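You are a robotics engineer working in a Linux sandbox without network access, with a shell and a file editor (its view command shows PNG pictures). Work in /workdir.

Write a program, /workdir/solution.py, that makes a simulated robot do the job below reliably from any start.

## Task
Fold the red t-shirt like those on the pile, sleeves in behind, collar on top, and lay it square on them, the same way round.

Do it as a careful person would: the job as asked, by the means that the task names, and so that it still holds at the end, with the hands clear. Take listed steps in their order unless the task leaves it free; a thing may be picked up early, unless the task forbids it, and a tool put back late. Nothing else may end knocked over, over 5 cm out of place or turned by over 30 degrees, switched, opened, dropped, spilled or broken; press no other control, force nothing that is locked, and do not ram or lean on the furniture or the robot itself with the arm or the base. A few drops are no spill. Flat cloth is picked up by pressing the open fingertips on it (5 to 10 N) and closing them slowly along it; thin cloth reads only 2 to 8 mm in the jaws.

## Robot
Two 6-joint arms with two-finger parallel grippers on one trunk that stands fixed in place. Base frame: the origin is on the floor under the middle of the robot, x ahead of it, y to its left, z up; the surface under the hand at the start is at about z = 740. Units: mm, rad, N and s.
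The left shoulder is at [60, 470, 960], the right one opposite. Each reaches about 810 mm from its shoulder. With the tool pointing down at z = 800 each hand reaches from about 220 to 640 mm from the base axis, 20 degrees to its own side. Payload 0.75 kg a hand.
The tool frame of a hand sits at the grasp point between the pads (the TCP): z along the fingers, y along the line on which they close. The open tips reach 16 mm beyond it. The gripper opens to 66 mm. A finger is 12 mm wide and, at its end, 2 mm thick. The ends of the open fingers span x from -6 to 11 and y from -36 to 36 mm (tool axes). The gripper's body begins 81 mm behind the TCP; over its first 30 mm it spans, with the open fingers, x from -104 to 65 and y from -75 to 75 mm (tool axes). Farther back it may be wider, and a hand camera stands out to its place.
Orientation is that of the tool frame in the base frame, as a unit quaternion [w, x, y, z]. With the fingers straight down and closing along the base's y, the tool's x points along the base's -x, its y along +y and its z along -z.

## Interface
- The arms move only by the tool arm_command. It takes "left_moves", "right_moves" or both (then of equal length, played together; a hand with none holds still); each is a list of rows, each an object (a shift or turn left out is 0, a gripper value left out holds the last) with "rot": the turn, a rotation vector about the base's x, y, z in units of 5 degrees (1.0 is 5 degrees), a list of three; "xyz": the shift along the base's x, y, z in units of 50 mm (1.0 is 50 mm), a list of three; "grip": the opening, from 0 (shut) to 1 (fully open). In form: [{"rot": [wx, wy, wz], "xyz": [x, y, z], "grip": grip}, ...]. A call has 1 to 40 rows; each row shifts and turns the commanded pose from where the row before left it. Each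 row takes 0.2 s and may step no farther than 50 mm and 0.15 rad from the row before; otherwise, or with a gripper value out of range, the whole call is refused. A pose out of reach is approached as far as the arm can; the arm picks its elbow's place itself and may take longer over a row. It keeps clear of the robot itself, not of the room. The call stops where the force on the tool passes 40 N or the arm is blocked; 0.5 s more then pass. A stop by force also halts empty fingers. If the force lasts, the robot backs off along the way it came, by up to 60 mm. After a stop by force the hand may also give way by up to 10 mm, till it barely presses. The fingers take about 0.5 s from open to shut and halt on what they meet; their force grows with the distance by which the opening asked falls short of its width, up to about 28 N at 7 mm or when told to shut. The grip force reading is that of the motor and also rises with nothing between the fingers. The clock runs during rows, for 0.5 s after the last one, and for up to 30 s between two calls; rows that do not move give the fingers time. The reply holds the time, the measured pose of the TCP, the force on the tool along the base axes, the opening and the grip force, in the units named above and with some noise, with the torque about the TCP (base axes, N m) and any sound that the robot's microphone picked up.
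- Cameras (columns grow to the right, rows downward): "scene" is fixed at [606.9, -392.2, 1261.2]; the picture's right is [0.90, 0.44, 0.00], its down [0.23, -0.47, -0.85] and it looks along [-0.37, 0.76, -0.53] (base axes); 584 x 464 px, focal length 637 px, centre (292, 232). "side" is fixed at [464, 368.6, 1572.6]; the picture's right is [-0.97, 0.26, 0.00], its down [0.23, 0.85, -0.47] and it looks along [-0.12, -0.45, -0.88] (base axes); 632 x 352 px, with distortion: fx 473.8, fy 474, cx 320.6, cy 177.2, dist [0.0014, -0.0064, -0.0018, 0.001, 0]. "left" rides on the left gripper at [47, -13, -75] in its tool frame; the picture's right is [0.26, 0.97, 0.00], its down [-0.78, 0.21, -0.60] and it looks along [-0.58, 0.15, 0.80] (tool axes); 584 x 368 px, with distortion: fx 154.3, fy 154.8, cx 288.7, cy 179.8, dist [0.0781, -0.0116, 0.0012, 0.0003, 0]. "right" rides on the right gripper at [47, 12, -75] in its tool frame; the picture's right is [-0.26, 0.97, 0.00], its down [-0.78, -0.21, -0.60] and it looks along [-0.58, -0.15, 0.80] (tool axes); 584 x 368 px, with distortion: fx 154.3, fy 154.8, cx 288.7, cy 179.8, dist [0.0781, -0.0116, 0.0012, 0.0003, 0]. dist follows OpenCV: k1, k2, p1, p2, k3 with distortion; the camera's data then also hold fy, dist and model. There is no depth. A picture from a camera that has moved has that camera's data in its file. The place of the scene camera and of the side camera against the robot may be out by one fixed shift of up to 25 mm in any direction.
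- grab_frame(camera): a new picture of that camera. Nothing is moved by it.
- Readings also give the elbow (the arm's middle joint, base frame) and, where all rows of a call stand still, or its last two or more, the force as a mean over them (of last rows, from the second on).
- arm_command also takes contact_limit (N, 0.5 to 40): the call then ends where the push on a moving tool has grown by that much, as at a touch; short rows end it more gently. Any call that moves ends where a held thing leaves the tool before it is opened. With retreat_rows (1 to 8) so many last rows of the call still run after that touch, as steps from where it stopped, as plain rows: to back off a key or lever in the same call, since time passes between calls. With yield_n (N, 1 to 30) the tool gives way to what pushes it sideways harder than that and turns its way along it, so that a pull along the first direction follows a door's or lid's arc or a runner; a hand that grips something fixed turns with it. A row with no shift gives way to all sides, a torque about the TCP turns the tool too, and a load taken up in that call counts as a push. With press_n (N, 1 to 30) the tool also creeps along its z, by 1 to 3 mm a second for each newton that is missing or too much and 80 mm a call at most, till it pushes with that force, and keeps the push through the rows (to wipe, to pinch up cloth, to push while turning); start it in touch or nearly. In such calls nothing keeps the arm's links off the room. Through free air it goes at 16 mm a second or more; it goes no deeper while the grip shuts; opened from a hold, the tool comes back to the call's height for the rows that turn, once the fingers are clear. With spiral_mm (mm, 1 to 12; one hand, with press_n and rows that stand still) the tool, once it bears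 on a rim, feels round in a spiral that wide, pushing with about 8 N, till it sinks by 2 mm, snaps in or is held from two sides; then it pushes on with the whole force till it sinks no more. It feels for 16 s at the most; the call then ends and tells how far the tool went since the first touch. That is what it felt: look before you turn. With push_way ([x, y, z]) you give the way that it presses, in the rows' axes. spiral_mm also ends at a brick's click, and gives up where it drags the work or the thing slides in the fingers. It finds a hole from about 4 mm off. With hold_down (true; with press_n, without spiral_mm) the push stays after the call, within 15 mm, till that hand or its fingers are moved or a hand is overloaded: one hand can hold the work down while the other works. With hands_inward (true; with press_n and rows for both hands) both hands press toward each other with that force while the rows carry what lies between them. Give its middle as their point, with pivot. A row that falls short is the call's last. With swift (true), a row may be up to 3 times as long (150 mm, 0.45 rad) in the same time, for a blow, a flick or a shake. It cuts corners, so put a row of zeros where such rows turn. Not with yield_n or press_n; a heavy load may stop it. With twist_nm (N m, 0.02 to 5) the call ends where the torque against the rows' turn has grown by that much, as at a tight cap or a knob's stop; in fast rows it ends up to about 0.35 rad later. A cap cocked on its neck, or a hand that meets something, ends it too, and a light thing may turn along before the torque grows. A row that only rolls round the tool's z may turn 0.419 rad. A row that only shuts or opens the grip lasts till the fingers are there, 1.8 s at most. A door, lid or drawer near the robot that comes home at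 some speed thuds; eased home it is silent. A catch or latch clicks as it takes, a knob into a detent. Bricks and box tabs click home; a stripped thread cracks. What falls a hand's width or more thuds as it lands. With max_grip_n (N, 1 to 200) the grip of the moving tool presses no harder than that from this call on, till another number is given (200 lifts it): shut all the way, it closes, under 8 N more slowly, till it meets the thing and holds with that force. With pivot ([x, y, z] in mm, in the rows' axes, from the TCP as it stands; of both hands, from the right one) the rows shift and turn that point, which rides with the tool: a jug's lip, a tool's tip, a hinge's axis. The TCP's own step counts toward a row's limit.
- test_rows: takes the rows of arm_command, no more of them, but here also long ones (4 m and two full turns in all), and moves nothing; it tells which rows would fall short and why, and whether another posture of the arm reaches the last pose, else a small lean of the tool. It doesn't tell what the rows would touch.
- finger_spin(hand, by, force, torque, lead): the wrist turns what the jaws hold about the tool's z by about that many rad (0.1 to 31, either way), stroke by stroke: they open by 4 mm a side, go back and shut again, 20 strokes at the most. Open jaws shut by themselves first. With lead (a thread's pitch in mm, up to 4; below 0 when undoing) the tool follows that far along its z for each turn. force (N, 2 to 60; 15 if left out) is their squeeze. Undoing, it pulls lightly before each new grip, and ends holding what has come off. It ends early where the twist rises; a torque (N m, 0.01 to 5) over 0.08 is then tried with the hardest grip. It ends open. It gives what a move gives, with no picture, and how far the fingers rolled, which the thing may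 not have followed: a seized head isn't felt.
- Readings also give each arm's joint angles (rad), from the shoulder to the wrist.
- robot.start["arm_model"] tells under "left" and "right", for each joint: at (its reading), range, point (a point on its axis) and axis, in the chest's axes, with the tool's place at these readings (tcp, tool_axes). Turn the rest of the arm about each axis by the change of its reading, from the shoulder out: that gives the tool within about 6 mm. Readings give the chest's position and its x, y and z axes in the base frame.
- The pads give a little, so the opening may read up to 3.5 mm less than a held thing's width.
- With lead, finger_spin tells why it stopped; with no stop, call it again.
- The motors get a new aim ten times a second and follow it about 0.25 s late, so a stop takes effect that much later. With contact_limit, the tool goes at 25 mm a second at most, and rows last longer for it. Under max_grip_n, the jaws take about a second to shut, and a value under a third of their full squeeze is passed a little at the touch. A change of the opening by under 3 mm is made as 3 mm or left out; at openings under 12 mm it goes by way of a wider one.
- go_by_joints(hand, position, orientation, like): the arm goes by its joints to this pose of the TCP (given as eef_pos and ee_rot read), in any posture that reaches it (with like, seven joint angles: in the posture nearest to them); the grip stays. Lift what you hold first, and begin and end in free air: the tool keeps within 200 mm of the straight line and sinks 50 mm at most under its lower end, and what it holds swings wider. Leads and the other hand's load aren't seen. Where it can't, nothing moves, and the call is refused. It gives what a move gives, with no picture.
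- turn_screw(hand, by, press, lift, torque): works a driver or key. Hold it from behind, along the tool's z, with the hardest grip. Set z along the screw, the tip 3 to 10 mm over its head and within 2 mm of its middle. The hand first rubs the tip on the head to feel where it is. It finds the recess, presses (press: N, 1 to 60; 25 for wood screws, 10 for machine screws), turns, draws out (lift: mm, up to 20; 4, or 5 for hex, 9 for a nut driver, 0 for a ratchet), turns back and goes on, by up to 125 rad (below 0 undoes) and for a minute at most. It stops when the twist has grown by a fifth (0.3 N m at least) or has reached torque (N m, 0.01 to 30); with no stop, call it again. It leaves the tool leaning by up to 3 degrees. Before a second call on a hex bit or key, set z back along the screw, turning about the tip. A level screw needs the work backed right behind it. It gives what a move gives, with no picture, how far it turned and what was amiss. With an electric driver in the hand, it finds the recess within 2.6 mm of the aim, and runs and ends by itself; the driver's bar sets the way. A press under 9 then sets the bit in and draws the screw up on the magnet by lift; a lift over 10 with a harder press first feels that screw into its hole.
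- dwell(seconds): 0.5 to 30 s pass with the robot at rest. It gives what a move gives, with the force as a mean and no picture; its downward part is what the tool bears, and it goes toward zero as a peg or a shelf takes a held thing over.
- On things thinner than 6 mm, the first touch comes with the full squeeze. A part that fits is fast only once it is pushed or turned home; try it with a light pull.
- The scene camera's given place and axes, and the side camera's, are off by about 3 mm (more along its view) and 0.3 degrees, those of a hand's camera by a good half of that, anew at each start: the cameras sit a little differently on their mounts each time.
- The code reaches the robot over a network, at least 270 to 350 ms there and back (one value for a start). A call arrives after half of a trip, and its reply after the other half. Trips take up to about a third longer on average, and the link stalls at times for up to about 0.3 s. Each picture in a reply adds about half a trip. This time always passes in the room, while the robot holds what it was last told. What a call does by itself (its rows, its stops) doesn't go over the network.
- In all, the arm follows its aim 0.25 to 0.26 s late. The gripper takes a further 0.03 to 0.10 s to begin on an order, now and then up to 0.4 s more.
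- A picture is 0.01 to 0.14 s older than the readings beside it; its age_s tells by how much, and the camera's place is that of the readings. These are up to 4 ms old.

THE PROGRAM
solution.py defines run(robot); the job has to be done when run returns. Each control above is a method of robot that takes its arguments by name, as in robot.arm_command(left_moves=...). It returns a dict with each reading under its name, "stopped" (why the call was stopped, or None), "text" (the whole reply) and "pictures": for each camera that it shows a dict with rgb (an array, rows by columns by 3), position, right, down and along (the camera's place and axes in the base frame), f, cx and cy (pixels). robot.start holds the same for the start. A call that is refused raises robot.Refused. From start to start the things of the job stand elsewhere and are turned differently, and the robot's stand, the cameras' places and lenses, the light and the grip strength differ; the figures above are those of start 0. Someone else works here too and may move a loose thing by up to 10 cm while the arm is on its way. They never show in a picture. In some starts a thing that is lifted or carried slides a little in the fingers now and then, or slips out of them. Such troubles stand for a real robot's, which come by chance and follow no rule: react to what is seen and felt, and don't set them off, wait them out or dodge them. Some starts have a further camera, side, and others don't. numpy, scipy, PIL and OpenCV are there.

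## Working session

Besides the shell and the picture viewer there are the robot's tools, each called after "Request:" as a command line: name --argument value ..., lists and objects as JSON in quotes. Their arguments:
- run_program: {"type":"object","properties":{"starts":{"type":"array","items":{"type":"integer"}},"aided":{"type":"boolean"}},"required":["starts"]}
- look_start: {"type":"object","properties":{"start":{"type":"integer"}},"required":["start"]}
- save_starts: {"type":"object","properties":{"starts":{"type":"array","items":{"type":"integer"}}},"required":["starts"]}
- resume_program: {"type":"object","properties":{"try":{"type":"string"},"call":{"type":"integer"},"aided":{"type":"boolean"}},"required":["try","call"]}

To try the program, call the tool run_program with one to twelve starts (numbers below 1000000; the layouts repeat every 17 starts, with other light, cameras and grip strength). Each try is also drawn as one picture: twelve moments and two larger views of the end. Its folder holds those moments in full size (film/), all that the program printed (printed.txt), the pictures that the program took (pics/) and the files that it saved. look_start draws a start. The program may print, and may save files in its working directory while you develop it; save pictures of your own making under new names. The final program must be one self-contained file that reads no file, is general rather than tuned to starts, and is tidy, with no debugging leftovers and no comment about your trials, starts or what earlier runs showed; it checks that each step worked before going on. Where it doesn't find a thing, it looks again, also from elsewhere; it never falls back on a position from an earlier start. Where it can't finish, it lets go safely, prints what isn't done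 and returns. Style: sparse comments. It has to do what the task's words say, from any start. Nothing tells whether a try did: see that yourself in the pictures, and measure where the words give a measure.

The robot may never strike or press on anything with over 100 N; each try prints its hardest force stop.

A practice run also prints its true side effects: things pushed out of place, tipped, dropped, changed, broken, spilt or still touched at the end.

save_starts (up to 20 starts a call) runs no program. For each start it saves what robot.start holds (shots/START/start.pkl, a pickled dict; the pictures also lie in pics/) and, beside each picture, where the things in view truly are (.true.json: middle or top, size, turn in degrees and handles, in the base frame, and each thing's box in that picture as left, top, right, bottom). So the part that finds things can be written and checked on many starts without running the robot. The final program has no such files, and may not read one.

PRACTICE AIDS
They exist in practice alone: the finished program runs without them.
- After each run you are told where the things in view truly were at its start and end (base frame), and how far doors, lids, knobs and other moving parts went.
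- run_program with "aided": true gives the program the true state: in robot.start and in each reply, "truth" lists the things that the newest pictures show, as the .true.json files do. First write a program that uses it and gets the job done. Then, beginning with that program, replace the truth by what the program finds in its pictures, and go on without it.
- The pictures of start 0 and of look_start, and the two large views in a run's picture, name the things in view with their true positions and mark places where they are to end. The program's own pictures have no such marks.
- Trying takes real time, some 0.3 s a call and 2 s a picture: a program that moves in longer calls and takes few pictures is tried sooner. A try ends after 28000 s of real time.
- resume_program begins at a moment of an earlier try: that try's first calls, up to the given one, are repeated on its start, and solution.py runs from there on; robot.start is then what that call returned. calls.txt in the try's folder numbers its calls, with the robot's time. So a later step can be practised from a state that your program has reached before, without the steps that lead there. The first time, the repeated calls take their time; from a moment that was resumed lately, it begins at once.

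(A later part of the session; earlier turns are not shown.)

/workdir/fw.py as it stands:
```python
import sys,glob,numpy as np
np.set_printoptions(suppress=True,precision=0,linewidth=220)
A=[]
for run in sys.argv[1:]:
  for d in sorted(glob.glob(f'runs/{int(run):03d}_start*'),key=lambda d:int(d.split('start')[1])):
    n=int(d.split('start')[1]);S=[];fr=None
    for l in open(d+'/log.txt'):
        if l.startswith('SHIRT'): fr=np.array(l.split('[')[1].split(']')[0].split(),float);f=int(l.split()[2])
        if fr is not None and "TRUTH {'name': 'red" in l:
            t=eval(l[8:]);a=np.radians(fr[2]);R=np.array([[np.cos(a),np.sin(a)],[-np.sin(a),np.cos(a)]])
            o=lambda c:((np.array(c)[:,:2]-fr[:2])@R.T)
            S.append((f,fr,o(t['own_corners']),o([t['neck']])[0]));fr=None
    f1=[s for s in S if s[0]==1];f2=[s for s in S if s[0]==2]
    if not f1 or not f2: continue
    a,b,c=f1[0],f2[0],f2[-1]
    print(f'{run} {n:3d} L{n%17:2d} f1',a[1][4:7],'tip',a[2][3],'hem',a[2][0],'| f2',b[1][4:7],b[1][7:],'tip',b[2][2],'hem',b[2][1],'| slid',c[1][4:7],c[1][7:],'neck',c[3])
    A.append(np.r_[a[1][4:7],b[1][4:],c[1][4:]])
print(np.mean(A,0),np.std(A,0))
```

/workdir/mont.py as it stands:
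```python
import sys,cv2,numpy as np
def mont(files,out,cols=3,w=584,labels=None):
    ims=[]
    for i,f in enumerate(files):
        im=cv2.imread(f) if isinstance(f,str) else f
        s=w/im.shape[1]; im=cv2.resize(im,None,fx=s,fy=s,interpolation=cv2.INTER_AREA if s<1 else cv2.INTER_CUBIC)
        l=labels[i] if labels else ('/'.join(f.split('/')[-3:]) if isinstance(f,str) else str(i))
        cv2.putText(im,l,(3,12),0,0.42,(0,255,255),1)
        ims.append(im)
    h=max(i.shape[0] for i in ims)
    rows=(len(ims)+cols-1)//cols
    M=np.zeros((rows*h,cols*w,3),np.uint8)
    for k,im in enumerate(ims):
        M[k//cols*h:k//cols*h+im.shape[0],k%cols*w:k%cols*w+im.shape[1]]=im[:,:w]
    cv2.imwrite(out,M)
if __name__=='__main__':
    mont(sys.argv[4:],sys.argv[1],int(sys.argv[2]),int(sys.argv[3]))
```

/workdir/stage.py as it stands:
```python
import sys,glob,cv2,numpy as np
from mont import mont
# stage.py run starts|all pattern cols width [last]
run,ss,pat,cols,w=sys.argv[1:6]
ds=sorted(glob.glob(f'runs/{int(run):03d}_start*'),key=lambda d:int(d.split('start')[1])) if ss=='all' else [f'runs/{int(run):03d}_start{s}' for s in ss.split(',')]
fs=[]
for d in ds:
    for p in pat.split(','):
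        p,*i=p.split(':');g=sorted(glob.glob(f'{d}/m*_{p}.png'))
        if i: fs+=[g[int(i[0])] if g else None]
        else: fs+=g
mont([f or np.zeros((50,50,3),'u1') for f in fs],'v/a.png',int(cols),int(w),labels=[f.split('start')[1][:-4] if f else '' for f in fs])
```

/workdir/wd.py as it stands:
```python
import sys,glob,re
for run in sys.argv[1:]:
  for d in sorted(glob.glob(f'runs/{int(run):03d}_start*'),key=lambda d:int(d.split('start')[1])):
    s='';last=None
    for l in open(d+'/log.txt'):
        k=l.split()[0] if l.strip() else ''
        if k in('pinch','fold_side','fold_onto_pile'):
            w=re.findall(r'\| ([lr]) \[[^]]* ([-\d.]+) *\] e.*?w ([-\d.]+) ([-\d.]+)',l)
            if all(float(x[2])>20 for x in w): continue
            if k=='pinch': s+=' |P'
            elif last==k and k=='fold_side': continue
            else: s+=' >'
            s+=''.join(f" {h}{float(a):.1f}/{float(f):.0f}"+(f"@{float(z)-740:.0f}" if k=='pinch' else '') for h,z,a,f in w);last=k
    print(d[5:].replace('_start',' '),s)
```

```bash
cd /workdir; python3 oc.py 26 | grep -v end2; python3 wd.py 26 | sed 's/.*> [^|]*|P\(.*> .*> .*\)/\1/' ; python3 fw.py 26; python3 stage.py 26 all end:0,end:-1 6 290
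```

```text
== 51 
   HOME [464.7 543.9  15.9] [25.6  9.6 -1.4]
   f2   hem  129 -25 slv   17 -58 near  129  -95 =224 far   91  -75 =166
   end  hem   73 -20 slv    5  38 near  114  -83 =197 far  120  -83 =203 | u near -101 -146 far 85 106 hem 88 17 neck 115,-8 top 95 zmin 39 pile [ -97. -372.  -14.] [ 0.5 11.  22.5  2.8] stray 0.0
== 55 over2:20
   HOME [415.8 566.8  -5.2] [ 2.1  6.2 -2.1]
   f2   hem   42 -43 slv   56 -42 near  108 -109 =217 far   97  -85 =182
   end  hem   68 -23 slv   25  14 near   85  -97 =182 far  110 -109 =219 | u near -115 -119 far 93 108 hem 105 98 neck 111,-17 top 82 zmin 48 pile [ -62. -386.   -3.] [ -0.3 -11.9  13.2  12.7] stray 0.0
== 57 
   HOME [402.5 541.7  17.9] [ -7.6  18.6 -14.1]
   f2   hem   28 -55 slv   42 -70 near   94 -116 =210 far   88  -90 =178
   end  hem   95-108 slv  -37  16 near   72  -68 =140 far   97  -40 =137 | u near -106 3 far 160 180 hem 119 84 neck 127,30 top 90 zmin 1 pile [ -42. -356.  -19.] [45.  -4.9 -2.9  1. ] stray 0.0
== 62 
   !   shove        t=171.8 real=960 stopped in row 8 (left hand): the force on the tool passed its limit at 40 N (the readings are from after the stop); the commanded pose is
   HOME [418.  553.3   8.4] [23.  -0.4 -0.2]
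   f2   hem   11 -47 slv   33 -72 near   78 -106 =184 far   88  -92 =180
   end  hem   50 -34 slv   28 -16 near   83 -100 =183 far  105 -107 =212 | u near -124 -115 far 94 103 hem 98 107 neck 109,-15 top 82 zmin 46 pile [ -65. -382.  -16.] [-3.3 -4.3 15.4 26.2] stray 0.0
== 65 
   HOME [489.8 596.9   0.8] [-10.3   0.2   4.1]
   f2   hem   24 -31 slv   46 -72 near   92 -106 =198 far   78  -97 =175
   end  hem   49 -37 slv   42 -10 near   82 -101 =183 far  117 -109 =226 | u near -119 -115 far 84 112 hem 96 112 neck 120,-9 top 83 zmin 34 pile [-126. -412.    0.] [ 5.5 -3.5 13.9  7.2] stray 1.5
== 67 over2:20
   !   shove        t=192.1 real=986 stopped in row 8 (left hand): the force on the tool passed its limit at 40 N (the readings are from after the stop); the commanded pose is
   !   shove        t=207.1 real=1006 stopped in row 7 (left hand): the force on the tool passed its limit at 40 N (the readings are from after the stop); the commanded pose i
   HOME [497.3 562.7  -5.3] [-5.7  2.8  5.9]
   f2   hem   30 -55 slv   45 -44 near   97 -109 =206 far  113  -75 =188
   end  hem   68 -10 slv   37 -23 near   89  -85 =174 far   96 -110 =206 | u near -116 -119 far 108 111 hem 94 94 neck 118,-25 top 82 zmin 42 pile [-132. -391.    7.] [ 2.3 -3.7 13.7  6.3] stray 0.0
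== 68 over2:20
   HOME [459.7 546.4  16.1] [37.1 10.7 -9.2]
   f2   hem   49 -54 slv   47 -32 near  103 -120 =223 far  116  -79 =195
   end  hem  134  24 slv   34  42 near  113  -67 =180 far  124 -122 =246 | u near -122 -131 far 89 95 hem 71 71 neck 115,-12 top 84 zmin 20 pile [ -95. -387.  -14.] [-2.6  4.1 21.3 18.4] stray 0.0
== 72 back2:165
   HOME [413.8 568.8  -5.1] [3.2 7.5 4.1]
   f2   hem   55   7 slv   42 -89 near  110  -81 =191 far   68  -92 =160
   end  hem   45 -54 slv   37 -14 near   55  -88 =143 far  120  -93 =213 | u near -139 -153 far 69 89 hem 78 -16 neck 115,0 top 101 zmin 43 pile [ -68. -393.   -4.] [-0.  -8.4 10.2 19.3] stray 0.5
== 74 back2:165
   HOME [398.7 537.   17.3] [13.7  4.9 -2.2]
   f2   hem   20 -40 slv   68 -74 near   87 -105 =192 far   78  -86 =164
   end  hem   44 -38 slv   42   3 near  100  -84 =184 far  114 -103 =217 | u near -112 -118 far 96 112 hem 97 107 neck 119,5 top 75 zmin 44 pile [ -39. -359.  -18.] [-1.3 -7.2 12.7 16.1] stray 0.0
== 79 back2:165
   HOME [418.7 550.7   8.6] [23.9  3.  -2.7]
   f2   hem   18 -41 slv   68 -70 near   93 -106 =199 far   92  -89 =181
   end  hem   80 -20 slv   42  10 near   85 -103 =188 far  109 -116 =225 | u near -120 -117 far 101 99 hem 111 111 neck 114,-24 top 83 zmin 42 pile [ -65. -379.  -16.] [-2.4 -2.2 11.4 33.9] stray 0.0
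== 82 over2:20
   HOME [490.8 592.1   0.4] [-19.2  -9.1   1.8]
   f2   hem   39 -34 slv   68 -47 near  104 -102 =206 far  102  -85 =187
   end  hem   29 -36 slv   37 -12 near   91 -102 =193 far   81 -116 =197 | u near -109 -122 far 111 98 hem 112 108 neck 113,-25 top 77 zmin 50 pile [-127. -411.    2.] [ 4.4 -3.4 12.2 12.3] stray 0.0
== 85 back2:165
   HOME [459.5 543.5  16.6] [ 37.3   3.3 -10.7]
   f2   hem   39 -22 slv   44 -55 near   98  -99 =197 far  106  -63 =169
   end  hem   46 -19 slv   47 -19 near   97  -71 =168 far  103 -109 =212 | u near -118 -142 far 95 109 hem 80 62 neck 116,-27 top 80 zmin 46 pile [ -93. -370.  -13.] [ 3.7  0.1 25.2 -5.2] stray 0.0
 l6.8/10@17 r3.4/32@24 |P l6.2/9@25 r3.4/32@45 |P r3.4/32@45 |P r3.6/32@24 |P r3.6/32@44 |P r3.6/32@45 |P r7.0/5@24 |P r4.4/32@44 > l6.0/9 r3.9/33 > l6.0/9 r3.9/32
 l6.9/10@23 r11.8/0@22 |P l5.9/33@22 r6.5/17@22 |P l5.9/34@32 r6.5/18@43 > l5.7/33 r6.1/15 > l5.7/33 r5.2/32
 l10.8/0@16 r11.5/0@21 |P l11.2/0@16 r11.2/0@22 |P l7.5/4@17 r6.2/20@22 |P l7.5/4@17 r10.0/6@22 |P l7.5/5@42 r6.0/18@52 > l7.5/3 r7.0/0 > l7.5/4 r7.0/0
 l7.5/12@24 r7.8/13@17 |P l7.5/12@36 r7.4/12@39 > l7.4/11 r7.2/12 > l7.3/12 r7.2/12
 l8.2/8@21 r6.8/9@20 |P l8.2/8@34 r6.8/10@39 > l7.8/7 r6.5/9 > l7.8/7 r6.5/9
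 l11.2/1@25 r11.2/3@20 |P l5.2/33@25 r6.4/15@19 |P l5.2/33@34 r6.4/15@39 > l4.8/33 r6.4/15 > l4.8/33 r6.0/13
 l7.6/9@16 r3.1/33@26 |P l7.3/8@25 r3.1/33@42 |P r3.1/33@42 |P r7.2/11@27 |P r6.6/9@45 > l7.2/8 r6.3/8 > l7.2/8 r6.1/8
 l17.6/2@23 r16.9/0@20 |P l4.9/5@23 r4.3/4@20 |P l4.3/4@35 r4.1/4@40 |P l4.3/3@34 r4.1/4@41 |P l7.6/12@21 r3.8/23@20 |P l7.4/12@33 r3.6/23@40 |P r3.6/24@41 |P r5.4/23@20 |P r5.2/23@38 > l7.4/11 r5.0/23 > l7.4/12 r5.0/23
 l7.2/14@16 r6.8/14@21 |P l7.2/13@24 r6.8/14@38 > l6.8/13 r6.4/12 > l6.8/12 r6.4/12
 l6.8/10@24 r7.4/15@17 |P l6.7/9@35 r7.2/14@38 > l6.5/9 r7.0/14 > l6.7/9 r6.8/13
 l6.6/12@21 r7.8/13@20 |P l6.5/12@28 r7.6/13@40 > l6.3/11 r7.3/12 > l6.3/12 r7.2/11
 l6.0/11@16 r4.0/33@26 |P l4.8/33@25 r4.0/33@47 |P r4.0/32@48 |P r6.8/16@26 |P r6.4/15@44 > l4.8/34 r6.4/15 > l4.8/33 r6.4/15
26  51 L 0 f1 [142. 110.  75.] tip [ 94. -74.] hem [-246.  136.] | f2 [138. 114.  76.] [87. 98. 91.] tip [140.   8.] hem [-208.  -27.] | slid [140. 104.  84.] [89. 94. 86.] neck [244.   6.]
26  55 L 4 f1 [100.  87.  82.] tip [120. -75.] hem [-246.   32.] | f2 [109. 100.  92.] [101.  91.  92.] tip [142.  53.] hem [-237.  -39.] | slid [105.  99. 100.] [106.  86.  85.] neck [241.   4.]
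26  57 L 6 f1 [90. 84. 78.] tip [121. -85.] hem [-251.   29.] | f2 [96. 93. 91.] [103.  94.  89.] tip [132.  46.] hem [-246.  -46.] | slid [96. 94. 98.] [107.  92.  86.] neck [239.  -2.]
26  62 L11 f1 [91. 88. 82.] tip [125. -77.] hem [-249.   28.] | f2 [99. 94. 90.] [104.  96.  93.] tip [142.  37.] hem [-241.  -38.] | slid [ 85.  91. 100.] [102.  95.  85.] neck [242.  -4.]
26  65 L14 f1 [96. 86. 81.] tip [128. -84.] hem [-252.   30.] | f2 [95. 91. 85.] [98. 95. 92.] tip [141.  48.] hem [-239.  -29.] | slid [99. 88. 87.] [98. 92. 90.] neck [243. -22.]
26  67 L16 f1 [94. 91. 90.] tip [135. -75.] hem [-248.   28.] | f2 [107. 103. 102.] [101.  89.  87.] tip [140.  37.] hem [-242.  -40.] | slid [103. 100. 114.] [107.  85.  70.] neck [239.   6.]
26  68 L 0 f1 [109. 102.  96.] tip [133. -63.] hem [-245.   47.] | f2 [114. 110. 107.] [109.  94.  90.] tip [139.  42.] hem [-240.  -42.] | slid [110.  99. 107.] [114.  92.  76.] neck [242.  14.]
26  72 L 4 f1 [106.  88.  82.] tip [113. -82.] hem [-250.   46.] | f2 [106.  88.  74.] [86. 79. 90.] tip [145.  43.] hem [-220.    0.] | slid [117.  88.  71.] [82. 81. 87.] neck [246. -16.]
26  74 L 6 f1 [91. 89. 83.] tip [138. -82.] hem [-237.   24.] | f2 [92. 92. 88.] [103.  97.  91.] tip [148.  65.] hem [-237.  -33.] | slid [88. 88. 89.] [107.  98.  89.] neck [243.  -0.]
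26  79 L11 f1 [99. 89. 84.] tip [132. -81.] hem [-245.   36.] | f2 [101.  97.  92.] [95. 92. 92.] tip [143.  69.] hem [-236.  -30.] | slid [ 92.  95. 101.] [103.  89.  84.] neck [239.   1.]
26  82 L14 f1 [95. 84. 80.] tip [128. -81.] hem [-242.   33.] | f2 [104.  96.  94.] [100.  97.  95.] tip [143.  66.] hem [-235.  -32.] | slid [ 98.  98. 100.] [100.  92.  85.] neck [238.   5.]
26  85 L 0 f1 [102.  92.  87.] tip [126. -76.] hem [-241.   39.] | f2 [98. 97. 93.] [99. 89. 83.] tip [145.  33.] hem [-242.  -29.] | slid [102.  94.  97.] [92. 82. 72.] neck [247.   5.]
[101.  91.  83. 105.  98.  90.  99.  93.  90. 103.  95.  96. 101.  90.  83.] [13.  7.  5. 12.  7.  9.  6.  5.  3. 14.  5. 11.  9.  5.  6.]
```

View /workdir/v/a.png

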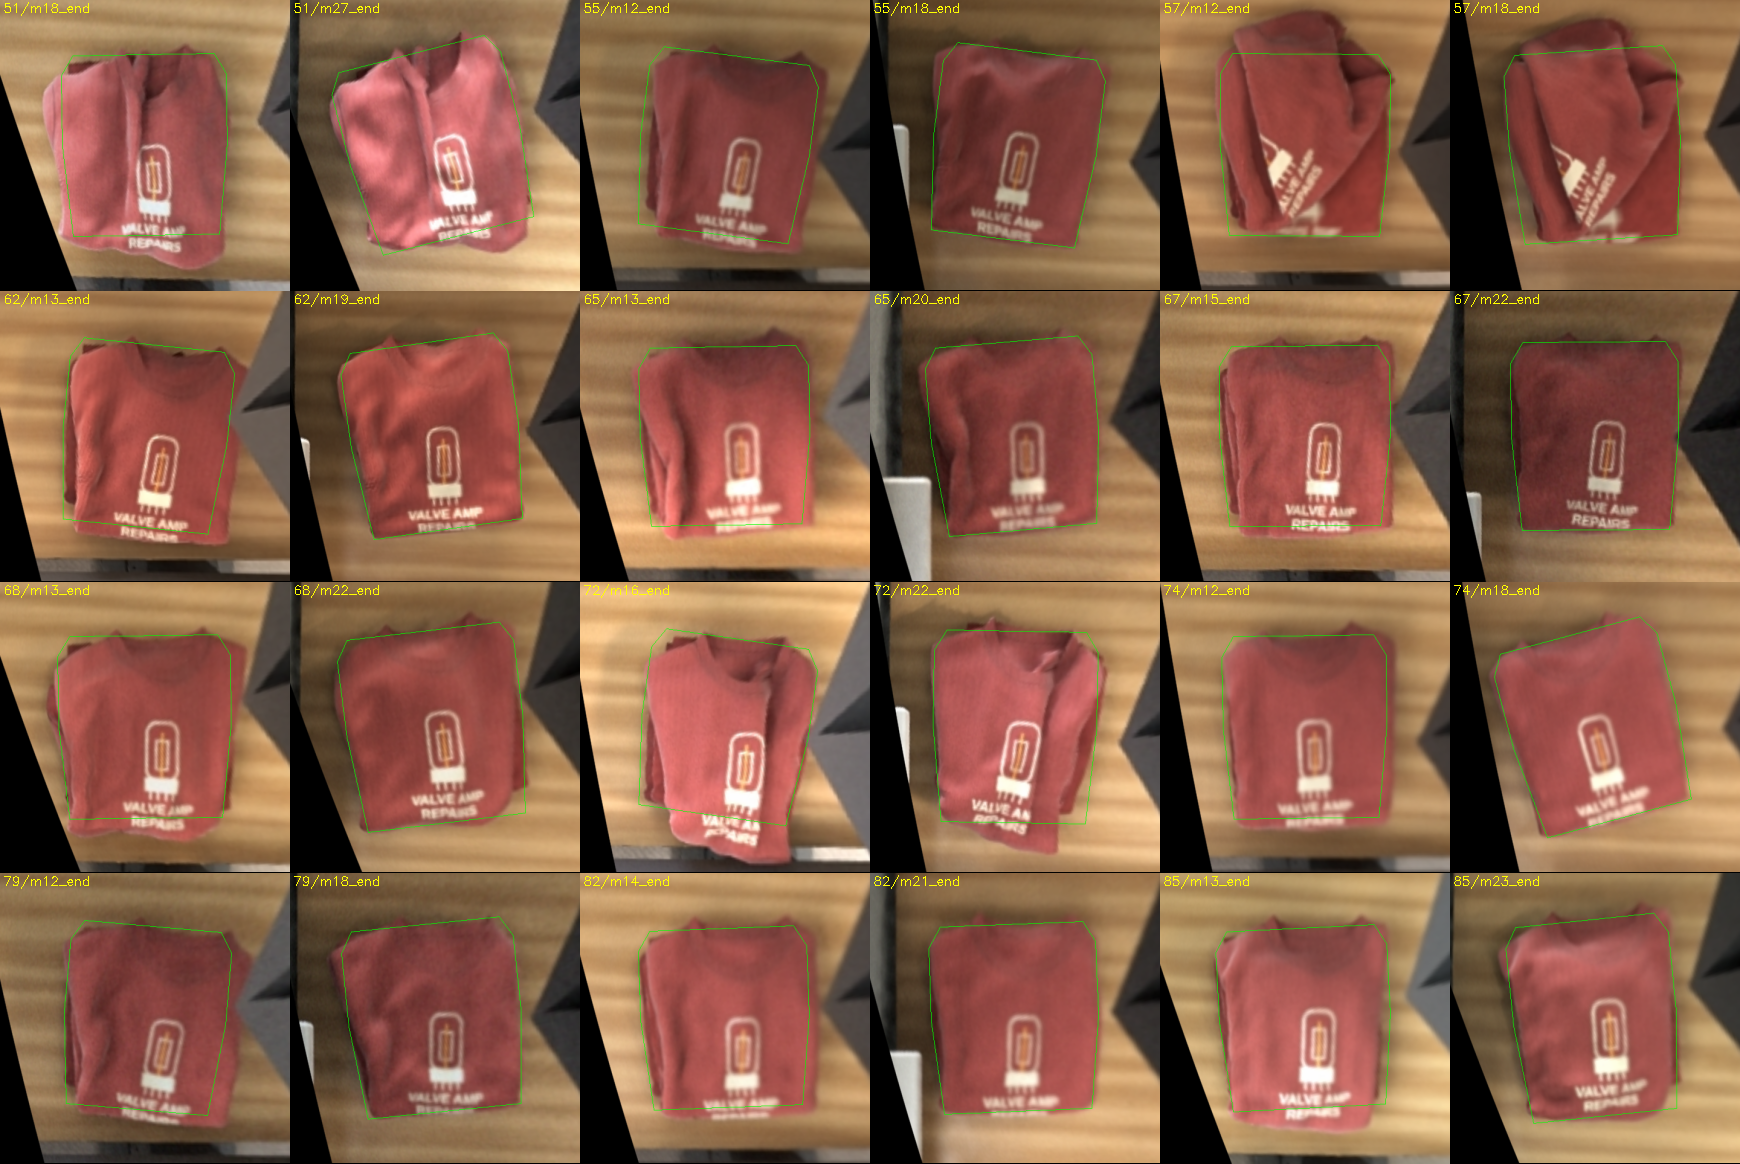

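```bash
cd /workdir && echo 57; grep "pinch\|fold_onto" runs/026_start57/log.txt | tail -9 | cut -c1-330; echo 51;  grep "pinch\|fold_side\|let_go\|SHIRT" runs/026_start51/log.txt | head -22 | cut -c1-260; echo 62; grep -B6 -A4 "passed its" runs/026_start62/log.txt | cut -c1-330;  echo 67; grep -B6 -A4 "passed its" runs/026_start67/log.txt | cut -c1-330
```

```text
57
  pinch        t=65.8 real=453  | l [444.5 294.3 782.2] e[-10.7   3.9 -20.2] Fz -3.8 w 3.0 33.0 | r [ 478.9 -135.6  769.9] e[ -8.7  -7.2 -33.2] Fz -3.4 w 3.5 33.8
  pinch        t=181.9 real=846  | l [448.8  -3.5 756.8] e[ 1.9 -1.8  4.7] Fz 3.9 w 60.0 0.1 | r [ 442.6 -107.7  762.5] e[ 0.6  4.3 10.4] Fz 15.5 w 60.5 1.3
  pinch        t=186.6 real=908 stopped in row 10 (left hand): the held thing left the tool; the commanded pose is now the measured one | l [450.8  -7.5 756.2] e[ 3.9 -5.8  6.9] Fz 2.0 w 10.8 0.4 | r [ 443.7 -107.9  761.3] e[ 1.7  4.1 12. ] Fz 4.9 w 11.5 0.0
  pinch        t=187.6 real=918 stopped in row 1 (right hand): the held thing left the tool; the commanded pose is now the measured one | l [450.6  -7.4 756.5] e[-0.2  0.1  1.7] Fz 2.3 w 11.2 0.0 | r [ 443.9 -107.7  761.5] e[0.2 0.2 1.6] Fz 4.2 w 11.2 0.1
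  pinch        t=188.5 real=928 stopped in row 1 (right hand): the held thing left the tool; the commanded pose is now the measured one | l [450.5  -7.3 756.7] e[-0.1  0.1  1.6] Fz 2.2 w 7.5 3.8 | r [ 444.2 -107.4  761.7] e[0.3 0.3 1.6] Fz 1.6 w 6.2 20.0
  pinch        t=189.5 real=938 stopped in row 1 (right hand): the held thing left the tool; the commanded pose is now the measured one | l [450.5  -7.4 756.8] e[ 0.  -0.1  1.5] Fz -0.3 w 7.5 4.4 | r [ 444.3 -107.2  761.6] e[0.1 0.2 1.3] Fz 2.1 w 10.0 5.8
  pinch        t=191.9 real=959  | l [445.9  -3.7 781.5] e[ -4.6   3.7 -20.3] Fz -3.7 w 7.5 4.7 | r [ 439.6 -110.7  791.8] e[ -4.7  -3.5 -14.8] Fz -2.8 w 6.0 18.0
  fold_onto_pile t=195.4 real=993  | l [ 515.4  230.1 1036.4] e[ 5.5 -7.6 -7.3] Fz 1.8 w 7.5 3.4 | r [ 509.4  123.2 1034.4] e[ 4.1  1.1 -1.7] Fz 0.8 w 7.0 0.1
  fold_onto_pile t=199.1 real=1033  | l [268.4 235.7 852.3] e[ 5.  -4.3 18.3] Fz 2.9 w 7.5 3.9 | r [266.2 130.9 840.2] e[3.7 1.3 6.2] Fz 1.5 w 7.0 0.1
51
SHIRT survey 0 [491.5 127.9   9.3   0.  100.  100.  100.  100.  100.  100. ] [0.99, 0.97, 52.25]  table [ 177.8  871.  -192.1  751.2   -1.2]
SHIRT look 0 [431.6  65.6  87.8   0.  100.  100.  100.  100.  100.  100. ] [0.98, 0.9, 0.0]  table [ 177.8  871.  -192.1  751.2   -1.2]
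SHIRT look 0 [422.4  95.7 -20.4   0.  100.  100.  100.  100.  100.  100. ] [0.97, 0.82, 112.25]  table [ 177.8  871.  -192.1  751.2   -1.2]
SHIRT look 0 [440.6  71.1  90.2   0.  100.  100.  100.  100.  100.  100. ] [0.99, 0.9, 0.0]  table [ 177.8  871.  -192.1  751.2   -1.2]
SHIRT look 0 [433.3  66.7  85.6   0.  100.  100.  100.  100.  100.  100. ] [0.98, 0.92, 0.5]  table [ 177.8  871.  -192.1  751.2   -1.2]
SHIRT look 0 [440.   69.7  89.9   0.  100.  100.  100.  100.  100.  100. ] [0.99, 0.91, 0.5]  table [ 177.8  871.  -192.1  751.2   -1.2]
SHIRT look 0 [432.5  66.5  85.6   0.  100.  100.  100.  100.  100.  100. ] [0.98, 0.91, 0.5]  table [ 177.8  871.  -192.1  751.2   -1.2]
  pinch        t=52.7 real=201  | l [360.9 279.9 758.6] e[ 1.2 -0.8  6.6] Fz 20.0 w 46.3 1.2 | r [ 320.5 -142.3  761. ] e[1.4 1.2 9. ] Fz 18.6 w 46.0 0.4
  pinch        t=57.6 real=305  | l [359.8 280.2 758.1] e[ 0.1 -0.5  8.5] Fz 8.9 w 4.2 32.2 | r [ 318.3 -141.6  759.9] e[-0.8  1.9 10.3] Fz 10.3 w 3.4 29.8
  pinch        t=59.6 real=347  | l [351.  286.  787.2] e[ -8.8   5.8 -15.9] Fz -4.2 w 4.2 31.8 | r [ 312.3 -149.8  784.8] e[ -6.   -8.2 -20.1] Fz -3.5 w 3.1 29.1
  fold_side    t=62.1 real=374  | l [504.7 270.6 938.5] e[-4.7  0.2 -7.5] Fz -1.3 w 4.2 32.1 | r [ 464.7 -162.   937.1] e[-3.4 -0.3 -8.9] Fz -1.9 w 3.1 29.5
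  fold_side    t=65.1 real=417  | l [310.2 292.8 772.9] e[ -5.1   3.9 -11.1] Fz -3.9 w 4.2 32.2 | r [ 272.2 -148.2  768.8] e[ -1.7  -5.  -15.2] Fz -2.5 w 3.1 29.7
  let_go       t=66.9 real=445  | l [309.2 292.6 773.6] e[ -6.1   3.7 -11.4] Fz -4.9 w 26.3 0.0 | r [ 271.1 -148.7  768.5] e[ -2.8  -5.5 -16.5] Fz -3.6 w 26.3 0.0
  let_go       t=68.7 real=457  | l [307.5 293.3 840.3] e[ -7.8   4.4 -14.7] Fz -4.3 w 26.3 0.1 | r [ 270.  -150.3  835.1] e[ -3.9  -7.1 -19.9] Fz -4.4 w 26.3 0.1
SHIRT look 1 [384.   85.   94.7   2.2 141.9 110.   75.1 100.  100.  100. ] [0.99, 0.98, 0.0]  table [ 177.8  871.  -192.1  751.2   -1.2]
  pinch        t=80.2 real=476  | l [460.5 298.7 758.8] e[ 0.9 -1.2  6.8] Fz 17.5 w 46.3 1.8 | r [ 500.4 -122.2  761. ] e[1.9 2.1 9. ] Fz 11.5 w 45.8 0.9
  pinch        t=88.6 real=589  | l [460.4 297.1 758.1] e[ 0.8 -2.8  8.5] Fz 9.2 w 3.1 28.3 | r [ 501.4 -119.8  759.2] e[2.9 4.5 9.6] Fz 9.7 w 1.8 31.6
  pinch        t=90.5 real=630  | l [450.4 301.1 781.4] e[-10.    4.  -21.7] Fz -3.7 w 3.1 28.3 | r [ 491.8 -126.9  768.6] e[ -9.6  -7.1 -35.6] Fz -3.9 w 1.8 32.2
  fold_side    t=93.1 real=681  | l [325.4 293.  935.4] e[  0.6   1.4 -10.6] Fz -1.5 w 3.1 28.4 | r [ 364.6 -139.7  923.4] e[  0.2   1.  -22.6] Fz -1.8 w 1.8 31.9
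  fold_side    t=95.8 real=725  | l [451.7 304.2 780.2] e[-7.5  0.3 -3.8] Fz 1.0 w 3.1 27.9 | r [ 492.5 -129.4  773.4] e[ -6.4  -1.1 -10.6] Fz 0.8 w 1.8 31.7
  let_go       t=97.5 real=749  | l [453.  305.2 779.9] e[-6.2  1.3 -5.1] Fz 2.0 w 26.3 0.1 | r [ 493.9 -130.3  773.9] e[ -5.   -2.  -11.1] Fz 1.6 w 26.0 0.0
  let_go       t=99.2 real=765  | l [449.6 306.1 832.2] e[ -9.6   2.2 -22.8] Fz -3.4 w 26.3 0.0 | r [ 490.5 -133.6  820.1] e[ -8.4  -5.3 -34.9] Fz -3.2 w 26.0 0.0
62
  shove        t=159.1 real=943  | l [376.1 389.6 862.5] e[ -5.3   1.1 -13.5] Fz -2.9 w 66.0 0.1
  shoot        t=162.5 real=946  | l [ 310.6  283.2 1161.7] e[ 1.2  0.7 -3.3] Fz -4.4 w 0.0 15.3 | r [ 398.4 -245.6 1122.9] e[-1.6  4.4 -7.1] Fz -0.6 w 0.0 15.7
PILE [328.2 269.8 -20.6 227.5 205.4] [0.95, 0.99] truth {'top': [318.0, 266.0, -22.0], 'bot': [338.0, 273.0, -22.0]}
  hover        t=167.1 real=954  | l [313.5 422.8 862.9] e[ 0.3 -1.1  1.9] Fz 2.0 w 66.0 0.2
  gone 0 0 45522
  shove        t=169.6 real=957  | l [313.6 424.  765.3] e[ 0.4  0.1 -0.7] Fz 3.2 w 66.0 0.1
  shove        t=171.8 real=960 stopped in row 8 (left hand): the force on the tool passed its limit at 40 N (the readings are from after the stop); the commanded pose is now the measured one | l [312.9 346.6 764.2] e[-4.9 59.  -1.8] Fz -1.6 w 66.0 0.1
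PUSHED [362.6 182.   -1. ] [-90.0, 20.0, 89.0] twist -0.3
  shove        t=174.0 real=962  | l [311.7 367.8 869. ] e[-0.5  1.2 -5.2] Fz -3.6 w 66.0 0.0 stops so far: 1, the hardest at 40 N
  shoot        t=177.7 real=965  | l [ 336.6  195.3 1166.3] e[ 4.  -1.7  1.3] Fz -5.2 w 0.0 16.8 | r [ 398.1 -245.5 1122.9] e[-1.9  4.5 -7.1] Fz 0.1 w 0.0 16.6 stops so far: 1, the hardest at 40 N
PILE [339.1 222.8 -14.4 225.4 207.7] [0.98, 0.99] truth {'top': [334.0, 215.0, -13.0], 'bot': [352.0, 221.0, -14.0]}
67
  shove        t=179.7 real=970  | l [359.4 477.7 864.6] e[ -6.2  -1.2 -11.4] Fz -3.6 w 66.0 0.0
  shoot        t=183.1 real=973  | l [ 322.5  366.3 1160.6] e[ 1.2 -0.6 -4.4] Fz -3.4 w 0.0 25.7
PILE [342.4 345.5  -7.3 225.  215.7] [0.96, 0.98] truth {'top': [343.0, 341.0, -7.0], 'bot': [357.0, 347.0, -9.0]}
  hover        t=187.2 real=980  | l [342.7 480.5 863.3] e[ 0.9 -2.1  2.3] Fz 1.7 w 66.0 0.0
  gone 0 0 58502
  shove        t=189.8 real=983  | l [342.6 483.1 765.3] e[ 0.8  0.5 -0.7] Fz 2.7 w 66.0 0.1
  shove        t=192.1 real=986 stopped in row 8 (left hand): the force on the tool passed its limit at 40 N (the readings are from after the stop); the commanded pose is now the measured one | l [338.2 397.1 764.4] e[-2.5 26.8 -1.6] Fz -0.6 w 66.0 0.1
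PUSHED [347.5 263.3  -3.6] [-90.0, 4.0, 82.0] twist -6.5
  shove        t=194.3 real=988  | l [335.2 418.2 867.1] e[-3.2  1.1 -7.3] Fz -4.1 w 66.0 0.3 stops so far: 1, the hardest at 40 N
  shoot        t=197.8 real=990  | l [ 321.   279.1 1163.7] e[ 3.5  0.8 -1.3] Fz -4.9 w 0.0 23.0 | r [ 397.5 -244.6 1122.4] e[-2.5  5.4 -7.6] Fz 1.7 w 0.0 25.3 stops so far: 1, the hardest at 40 N
PILE [345.5 276.1  -4.9 224.  216.4] [0.98, 0.98] truth {'top': [346.0, 270.0, -4.0], 'bot': [359.0, 279.0, -6.0]}
  hover        t=202.4 real=1000  | l [335.5 415.  866. ] e[ 3.3 -0.2  5. ] Fz 1.7 w 66.0 0.1 stops so far: 1, the hardest at 40 N
  gone 0 0 65549
  shove        t=204.9 real=1003  | l [332.1 415.8 765.6] e[-0.1  0.6 -0.4] Fz 3.0 w 66.0 0.0 stops so far: 1, the hardest at 40 N
  shove        t=207.1 real=1006 stopped in row 7 (left hand): the force on the tool passed its limit at 40 N (the readings are from after the stop); the commanded pose is now the measured one | l [336.2 346.3 764.9] e[-5.3 58.5 -1.1] Fz -1.1 w 66.0 0.0
PUSHED [362.1 182.    1.2] [-90.0, 6.0, 95.0] twist -7.5
  shove        t=209.3 real=1008  | l [330.5 368.7 867.5] e[-4.2  2.5 -7.4] Fz -3.4 w 66.0 0.1 stops so far: 2, the hardest at 40 N
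  shoot        t=212.7 real=1011  | l [ 334.3  197.9 1163.2] e[ 2.2  0.9 -1.8] Fz -5.3 w 0.0 22.6 | r [ 397.3 -244.6 1121.9] e[-2.7  5.4 -8.1] Fz -0.4 w 0.0 26.0 stops so far: 2, the hardest at 40 N
PILE [359.  228.7   0.1 223.4 215.7] [0.98, 0.98] truth {'top': [360.0, 222.0, 2.0], 'bot': [371.0, 236.0, -1.0]}
```

```bash
cd /workdir && for s in 68 85 62; do echo $s; grep "PILE\|PUSHED\|HOME\|trace_end" runs/026_start$s/log.txt | cut -c1-150; done; python3 stage.py 26 51,72,57 f0:-1,f1:0,f2:0,f2:-1 4 400
```

```text
68
PILE [459.9 546.4  16.4 222.4 207.2] [0.98, 0.98] truth {'top': [463.0, 547.0, 18.0], 'bot': [473.0, 560.0, 16.0]}
PILE [459.7 546.4  16.1 222.7 206.7] [0.97, 0.98] truth {'top': [463.0, 547.0, 18.0], 'bot': [473.0, 560.0, 16.0]}
PILE [455.3 463.7  15.5 224.8 218.5] [0.96, 0.98] truth {'top': [461.0, 448.0, 17.0], 'bot': [470.0, 485.0, 15.0]}
PUSHED [371.6 450.9  13.5] [180.0, -4.0, 85.0] twist 0.0
PILE [363.3 443.7  17.8 227.  215.2] [0.94, 0.99] truth {'top': [368.0, 427.0, 20.0], 'bot': [375.0, 462.0, 18.0]}
PUSHED [358.4 355.3   6.1] [-90.0, -12.0, 87.0] twist 3.0
PILE [360.7 347.7   9.5 226.8 220.3] [0.95, 0.98] truth {'top': [364.0, 329.0, 11.0], 'bot': [377.0, 363.0, 8.0]}
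PUSHED [358.1 264.5   2.7] [-90.0, -7.0, 83.0] twist 5.4
PILE [357.7 257.4   1.8 226.  222.3] [0.96, 0.98] truth {'top': [361.0, 240.0, 5.0], 'bot': [377.0, 268.0, 2.0]}
PUSHED [362.3 182.    1.2] [-90.0, -1.0, 76.0] twist 4.9
PILE [365.5 179.5   0.8 226.9 214. ] [0.95, 0.99] truth {'top': [368.0, 160.0, 4.0], 'bot': [383.0, 186.0, 1.0]}
  trace_end over [-2.6  4.1 21.3 18.4] stray 0.0
PILE [353.4 175.2   1.  239.2 217.1] [0.99, 0.99] truth {'top': [368.0, 160.0, 4.0], 'bot': [383.0, 186.0, 1.0]}
PUSHED [394.6 248.  -15.8] [90.0, -21.0, 83.0] twist 4.5
PILE [400.6 244.8  -4.8 241.7 217.4] [0.98, 0.98] truth {'top': [414.0, 232.0, 0.0], 'bot': [417.0, 232.0, -3.0]}
PUSHED [448.3 312.  -21.6] [90.0, -21.0, 82.0] twist 12.2
PILE [458.3 295.9 -13.9 239.4 219.3] [0.98, 0.98] truth {'top': [472.0, 282.0, -9.0], 'bot': [475.0, 274.0, -11.0]}
PUSHED [489.6 377.  -16.5] [90.0, -3.0, 87.0] twist 14.0
PILE [500.6 363.4 -30.  240.5 220.9] [0.98, 0.98] truth {'top': [510.0, 348.0, -25.0], 'bot': [512.0, 351.0, -27.0]}
PUSHED [514.9 425.7 -22.1] [90.0, 10.0, 63.0] twist 4.5
PILE [522.3 422.3 -21.6 238.5 221.2] [0.99, 0.98] truth {'top': [532.0, 408.0, -18.0], 'bot': [534.0, 406.0, -19.0]}
PUSHED [502.2 488.9  -4.8] [90.0, 21.0, 65.0] twist 4.9
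PILE [515.1 484.1  -8.6 238.4 221.5] [0.99, 0.98] truth {'top': [529.0, 472.0, -4.0], 'bot': [531.0, 470.0, -5.0]}
PUSHED [497.7 518.2   2.5] [90.0, 14.0, 35.0] twist 4.9
PILE [512.5 515.5  -2.4 239.4 220.7] [0.99, 0.97] truth {'top': [528.0, 506.0, 3.0], 'bot': [534.0, 509.0, 2.0]}
PUSHED [478.6 551.4  13.9] [90.0, 20.0, 44.0] twist 4.9
PILE [496.8 557.1   6.9 239.4 220.4] [0.99, 0.98] truth {'top': [514.0, 549.0, 13.0], 'bot': [518.0, 557.0, 11.0]}
HOME [459.7 546.4  16.1] [37.1 10.7 -9.2]
  trace_end over [ 4.7  3.7 -0.  -1.6] stray 0.0
85
PILE [459.3 543.4  16.7 222.8 208.7] [0.97, 0.97] truth {'top': [463.0, 547.0, 18.0]}
PILE [459.5 543.5  16.6 222.4 208.3] [0.97, 0.98] truth {'top': [463.0, 547.0, 18.0], 'bot': [472.0, 561.0, 16.0]}
PILE [456.1 450.2  15.8 223.1 209.4] [0.96, 0.98] truth {'top': [460.0, 452.0, 18.0], 'bot': [470.0, 466.0, 15.0]}
PUSHED [371.6 437.4  13.7] [180.0, -4.0, 85.0] twist 0.0
PILE [365.2 430.   16.6 224.9 208.4] [0.97, 0.98] truth {'top': [369.0, 430.0, 19.0], 'bot': [379.0, 443.0, 17.0]}
PUSHED [358.5 346.2   5.1] [-90.0, -11.0, 82.0] twist 2.0
PILE [357.1 339.2   6.5 223.5 213.5] [0.95, 0.98] truth {'top': [363.0, 336.0, 9.0], 'bot': [378.0, 354.0, 8.0]}
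PUSHED [356.8 260.3   2. ] [-90.0, -4.0, 79.0] twist 3.0
PILE [357.4 257.2   2.8 223.  213.7] [0.95, 0.98] truth {'top': [363.0, 255.0, 5.0], 'bot': [379.0, 268.0, 4.0]}
PUSHED [362.1 182.    1.8] [-90.0, -1.0, 75.0] twist 3.5
PILE [364.6 181.    2.9 223.4 212.6] [0.96, 0.98] truth {'top': [370.0, 177.0, 5.0], 'bot': [385.0, 189.0, 3.0]}
  trace_end over [ 3.7  0.1 25.2 -5.2] stray 0.0
PILE [354.  183.8   0.4 245.4 202.3] [0.99, 0.99] truth {'top': [370.0, 177.0, 5.0], 'bot': [385.0, 189.0, 3.0]}
PUSHED [394.7 254.2 -16.2] [90.0, -21.0, 81.0] twist 4.3
PILE [389.1 243.3  -5.  244.3 202. ] [0.98, 0.97] truth {'top': [406.0, 239.0, 0.0], 'bot': [413.0, 241.0, 0.0]}
PUSHED [437.1 310.5 -21.8] [90.0, -21.0, 82.0] twist 12.2
PILE [441.5 293.2 -13.3 241.1 204.2] [0.98, 0.97] truth {'top': [458.0, 289.0, -9.0]}
PUSHED [480.6 371.6 -19.6] [90.0, -8.0, 88.0] twist 14.0
PILE [486.5 351.1 -33.3 239.6 204.6] [0.98, 0.98] truth {'top': [501.0, 344.0, -28.0], 'bot': [506.0, 346.0, -28.0]}
PUSHED [506.8 414.4 -25.9] [90.0, 9.0, 66.0] twist 4.4
PILE [504.6 391.7 -28.3 241.3 204.4] [0.99, 0.98] truth {'top': [519.0, 386.0, -23.0], 'bot': [524.0, 385.0, -22.0]}
PUSHED [505.6 445.1 -17.6] [90.0, 13.0, 51.0] twist 2.7
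PILE [513.  422.3 -21.  242.3 204.3] [0.98, 0.97] truth {'top': [529.0, 419.0, -15.0], 'bot': [534.0, 412.0, -14.0]}
PUSHED [495.8 487.   -5.5] [90.0, 19.0, 63.0] twist 2.7
PILE [515.1 471.4 -10.6 244.2 204.3] [0.99, 0.97] truth {'top': [530.0, 471.0, -4.0], 'bot': [535.0, 468.0, -4.0]}
PUSHED [496.6 510.6   1.6] [90.0, 15.0, 40.0] twist 2.7
PILE [513.9 497.8  -4.5 243.7 203.9] [0.98, 0.97] truth {'top': [528.0, 498.0, 2.0], 'bot': [537.0, 501.0, 2.0]}
PUSHED [477.1 547.7  12.3] [90.0, 21.0, 57.0] twist 2.7
PILE [496.8 546.9   5.9 244.  202.6] [0.99, 0.97] truth {'top': [511.0, 547.0, 11.0], 'bot': [520.0, 554.0, 11.0]}
HOME [459.5 543.5  16.6] [ 37.3   3.3 -10.7]
  trace_end over [ 3.3 -3.8  4.1 -0.6] stray 0.0
62
PILE [418.8 553.6   8.4 223.4 206.8] [0.98, 0.98] truth {'top': [417.0, 552.0, 10.0], 'bot': [428.0, 565.0, 7.0]}
PILE [418.  553.3   8.4 223.2 207. ] [0.97, 0.98] truth {'top': [417.0, 552.0, 10.0], 'bot': [428.0, 565.0, 7.0]}
PILE [415.4 453.3   8.5 222.7 205.7] [0.97, 0.99] truth {'top': [414.0, 451.0, 10.0], 'bot': [425.0, 464.0, 7.0]}
PUSHED [366.6 365.5 -12.5] [-90.0, -21.0, 95.0] twist 0.0
PILE [369.2 349.3  -7.2 227.9 201.8] [0.94, 0.99] truth {'top': [364.0, 344.0, -6.0], 'bot': [377.0, 347.0, -8.0]}
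PUSHED [339.4 267.5 -14.9] [-90.0, -8.0, 86.0] twist 3.7
PILE [328.2 269.8 -20.6 227.5 205.4] [0.95, 0.99] truth {'top': [318.0, 266.0, -22.0], 'bot': [338.0, 273.0, -22.0]}
PUSHED [362.6 182.   -1. ] [-90.0, 20.0, 89.0] twist -0.3
PILE [339.1 222.8 -14.4 225.4 207.7] [0.98, 0.99] truth {'top': [334.0, 215.0, -13.0], 'bot': [352.0, 221.0, -14.0]}
PUSHED [362.8 182.   -0.7] [-90.0, 14.0, 42.0] twist -9.6
PILE [355.1 179.2  -5.9 226.4 205. ] [0.98, 0.98] truth {'top': [352.0, 170.0, -6.0], 'bot': [368.0, 179.0, -6.0]}
  trace_end over [-3.3 -4.3 15.4 26.2] stray 0.0
PILE [345.5 178.9  -4.  234.2 205.1] [0.99, 0.99] truth {'top': [352.0, 170.0, -6.0], 'bot': [368.0, 179.0, -6.0]}
PUSHED [394.9 265.8 -18.4] [90.0, -18.0, 100.0] twist -9.6
PILE [402.  266.5 -15.9 233.9 207. ] [0.95, 0.99] truth {'top': [409.0, 260.0, -18.0], 'bot': [412.0, 253.0, -17.0]}
PUSHED [434.7 359.7 -16.2] [90.0, -0.0, 99.0] twist -7.9
PILE [427.1 365.8 -12.1 234.4 207.8] [0.95, 0.99] truth {'top': [433.0, 361.0, -14.0], 'bot': [437.0, 353.0, -13.0]}
PUSHED [446.8 459.7 -10.6] [90.0, 2.0, 96.0] twist -5.1
PILE [446.8 460.7  -9.4 233.3 209. ] [0.97, 0.99] truth {'top': [453.0, 457.0, -11.0], 'bot': [457.0, 449.0, -10.0]}
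PUSHED [417.4 553.3   4.9] [90.0, 18.0, 95.0] twist -4.3
PILE [441.  552.9   8.2 232.9 209.5] [0.98, 0.99] truth {'top': [447.0, 553.0, 6.0], 'bot': [455.0, 560.0, 7.0]}
HOME [418.  553.3   8.4] [23.  -0.4 -0.2]
  trace_end over [3.8 1.7 2.4 0.4] stray 0.0
```

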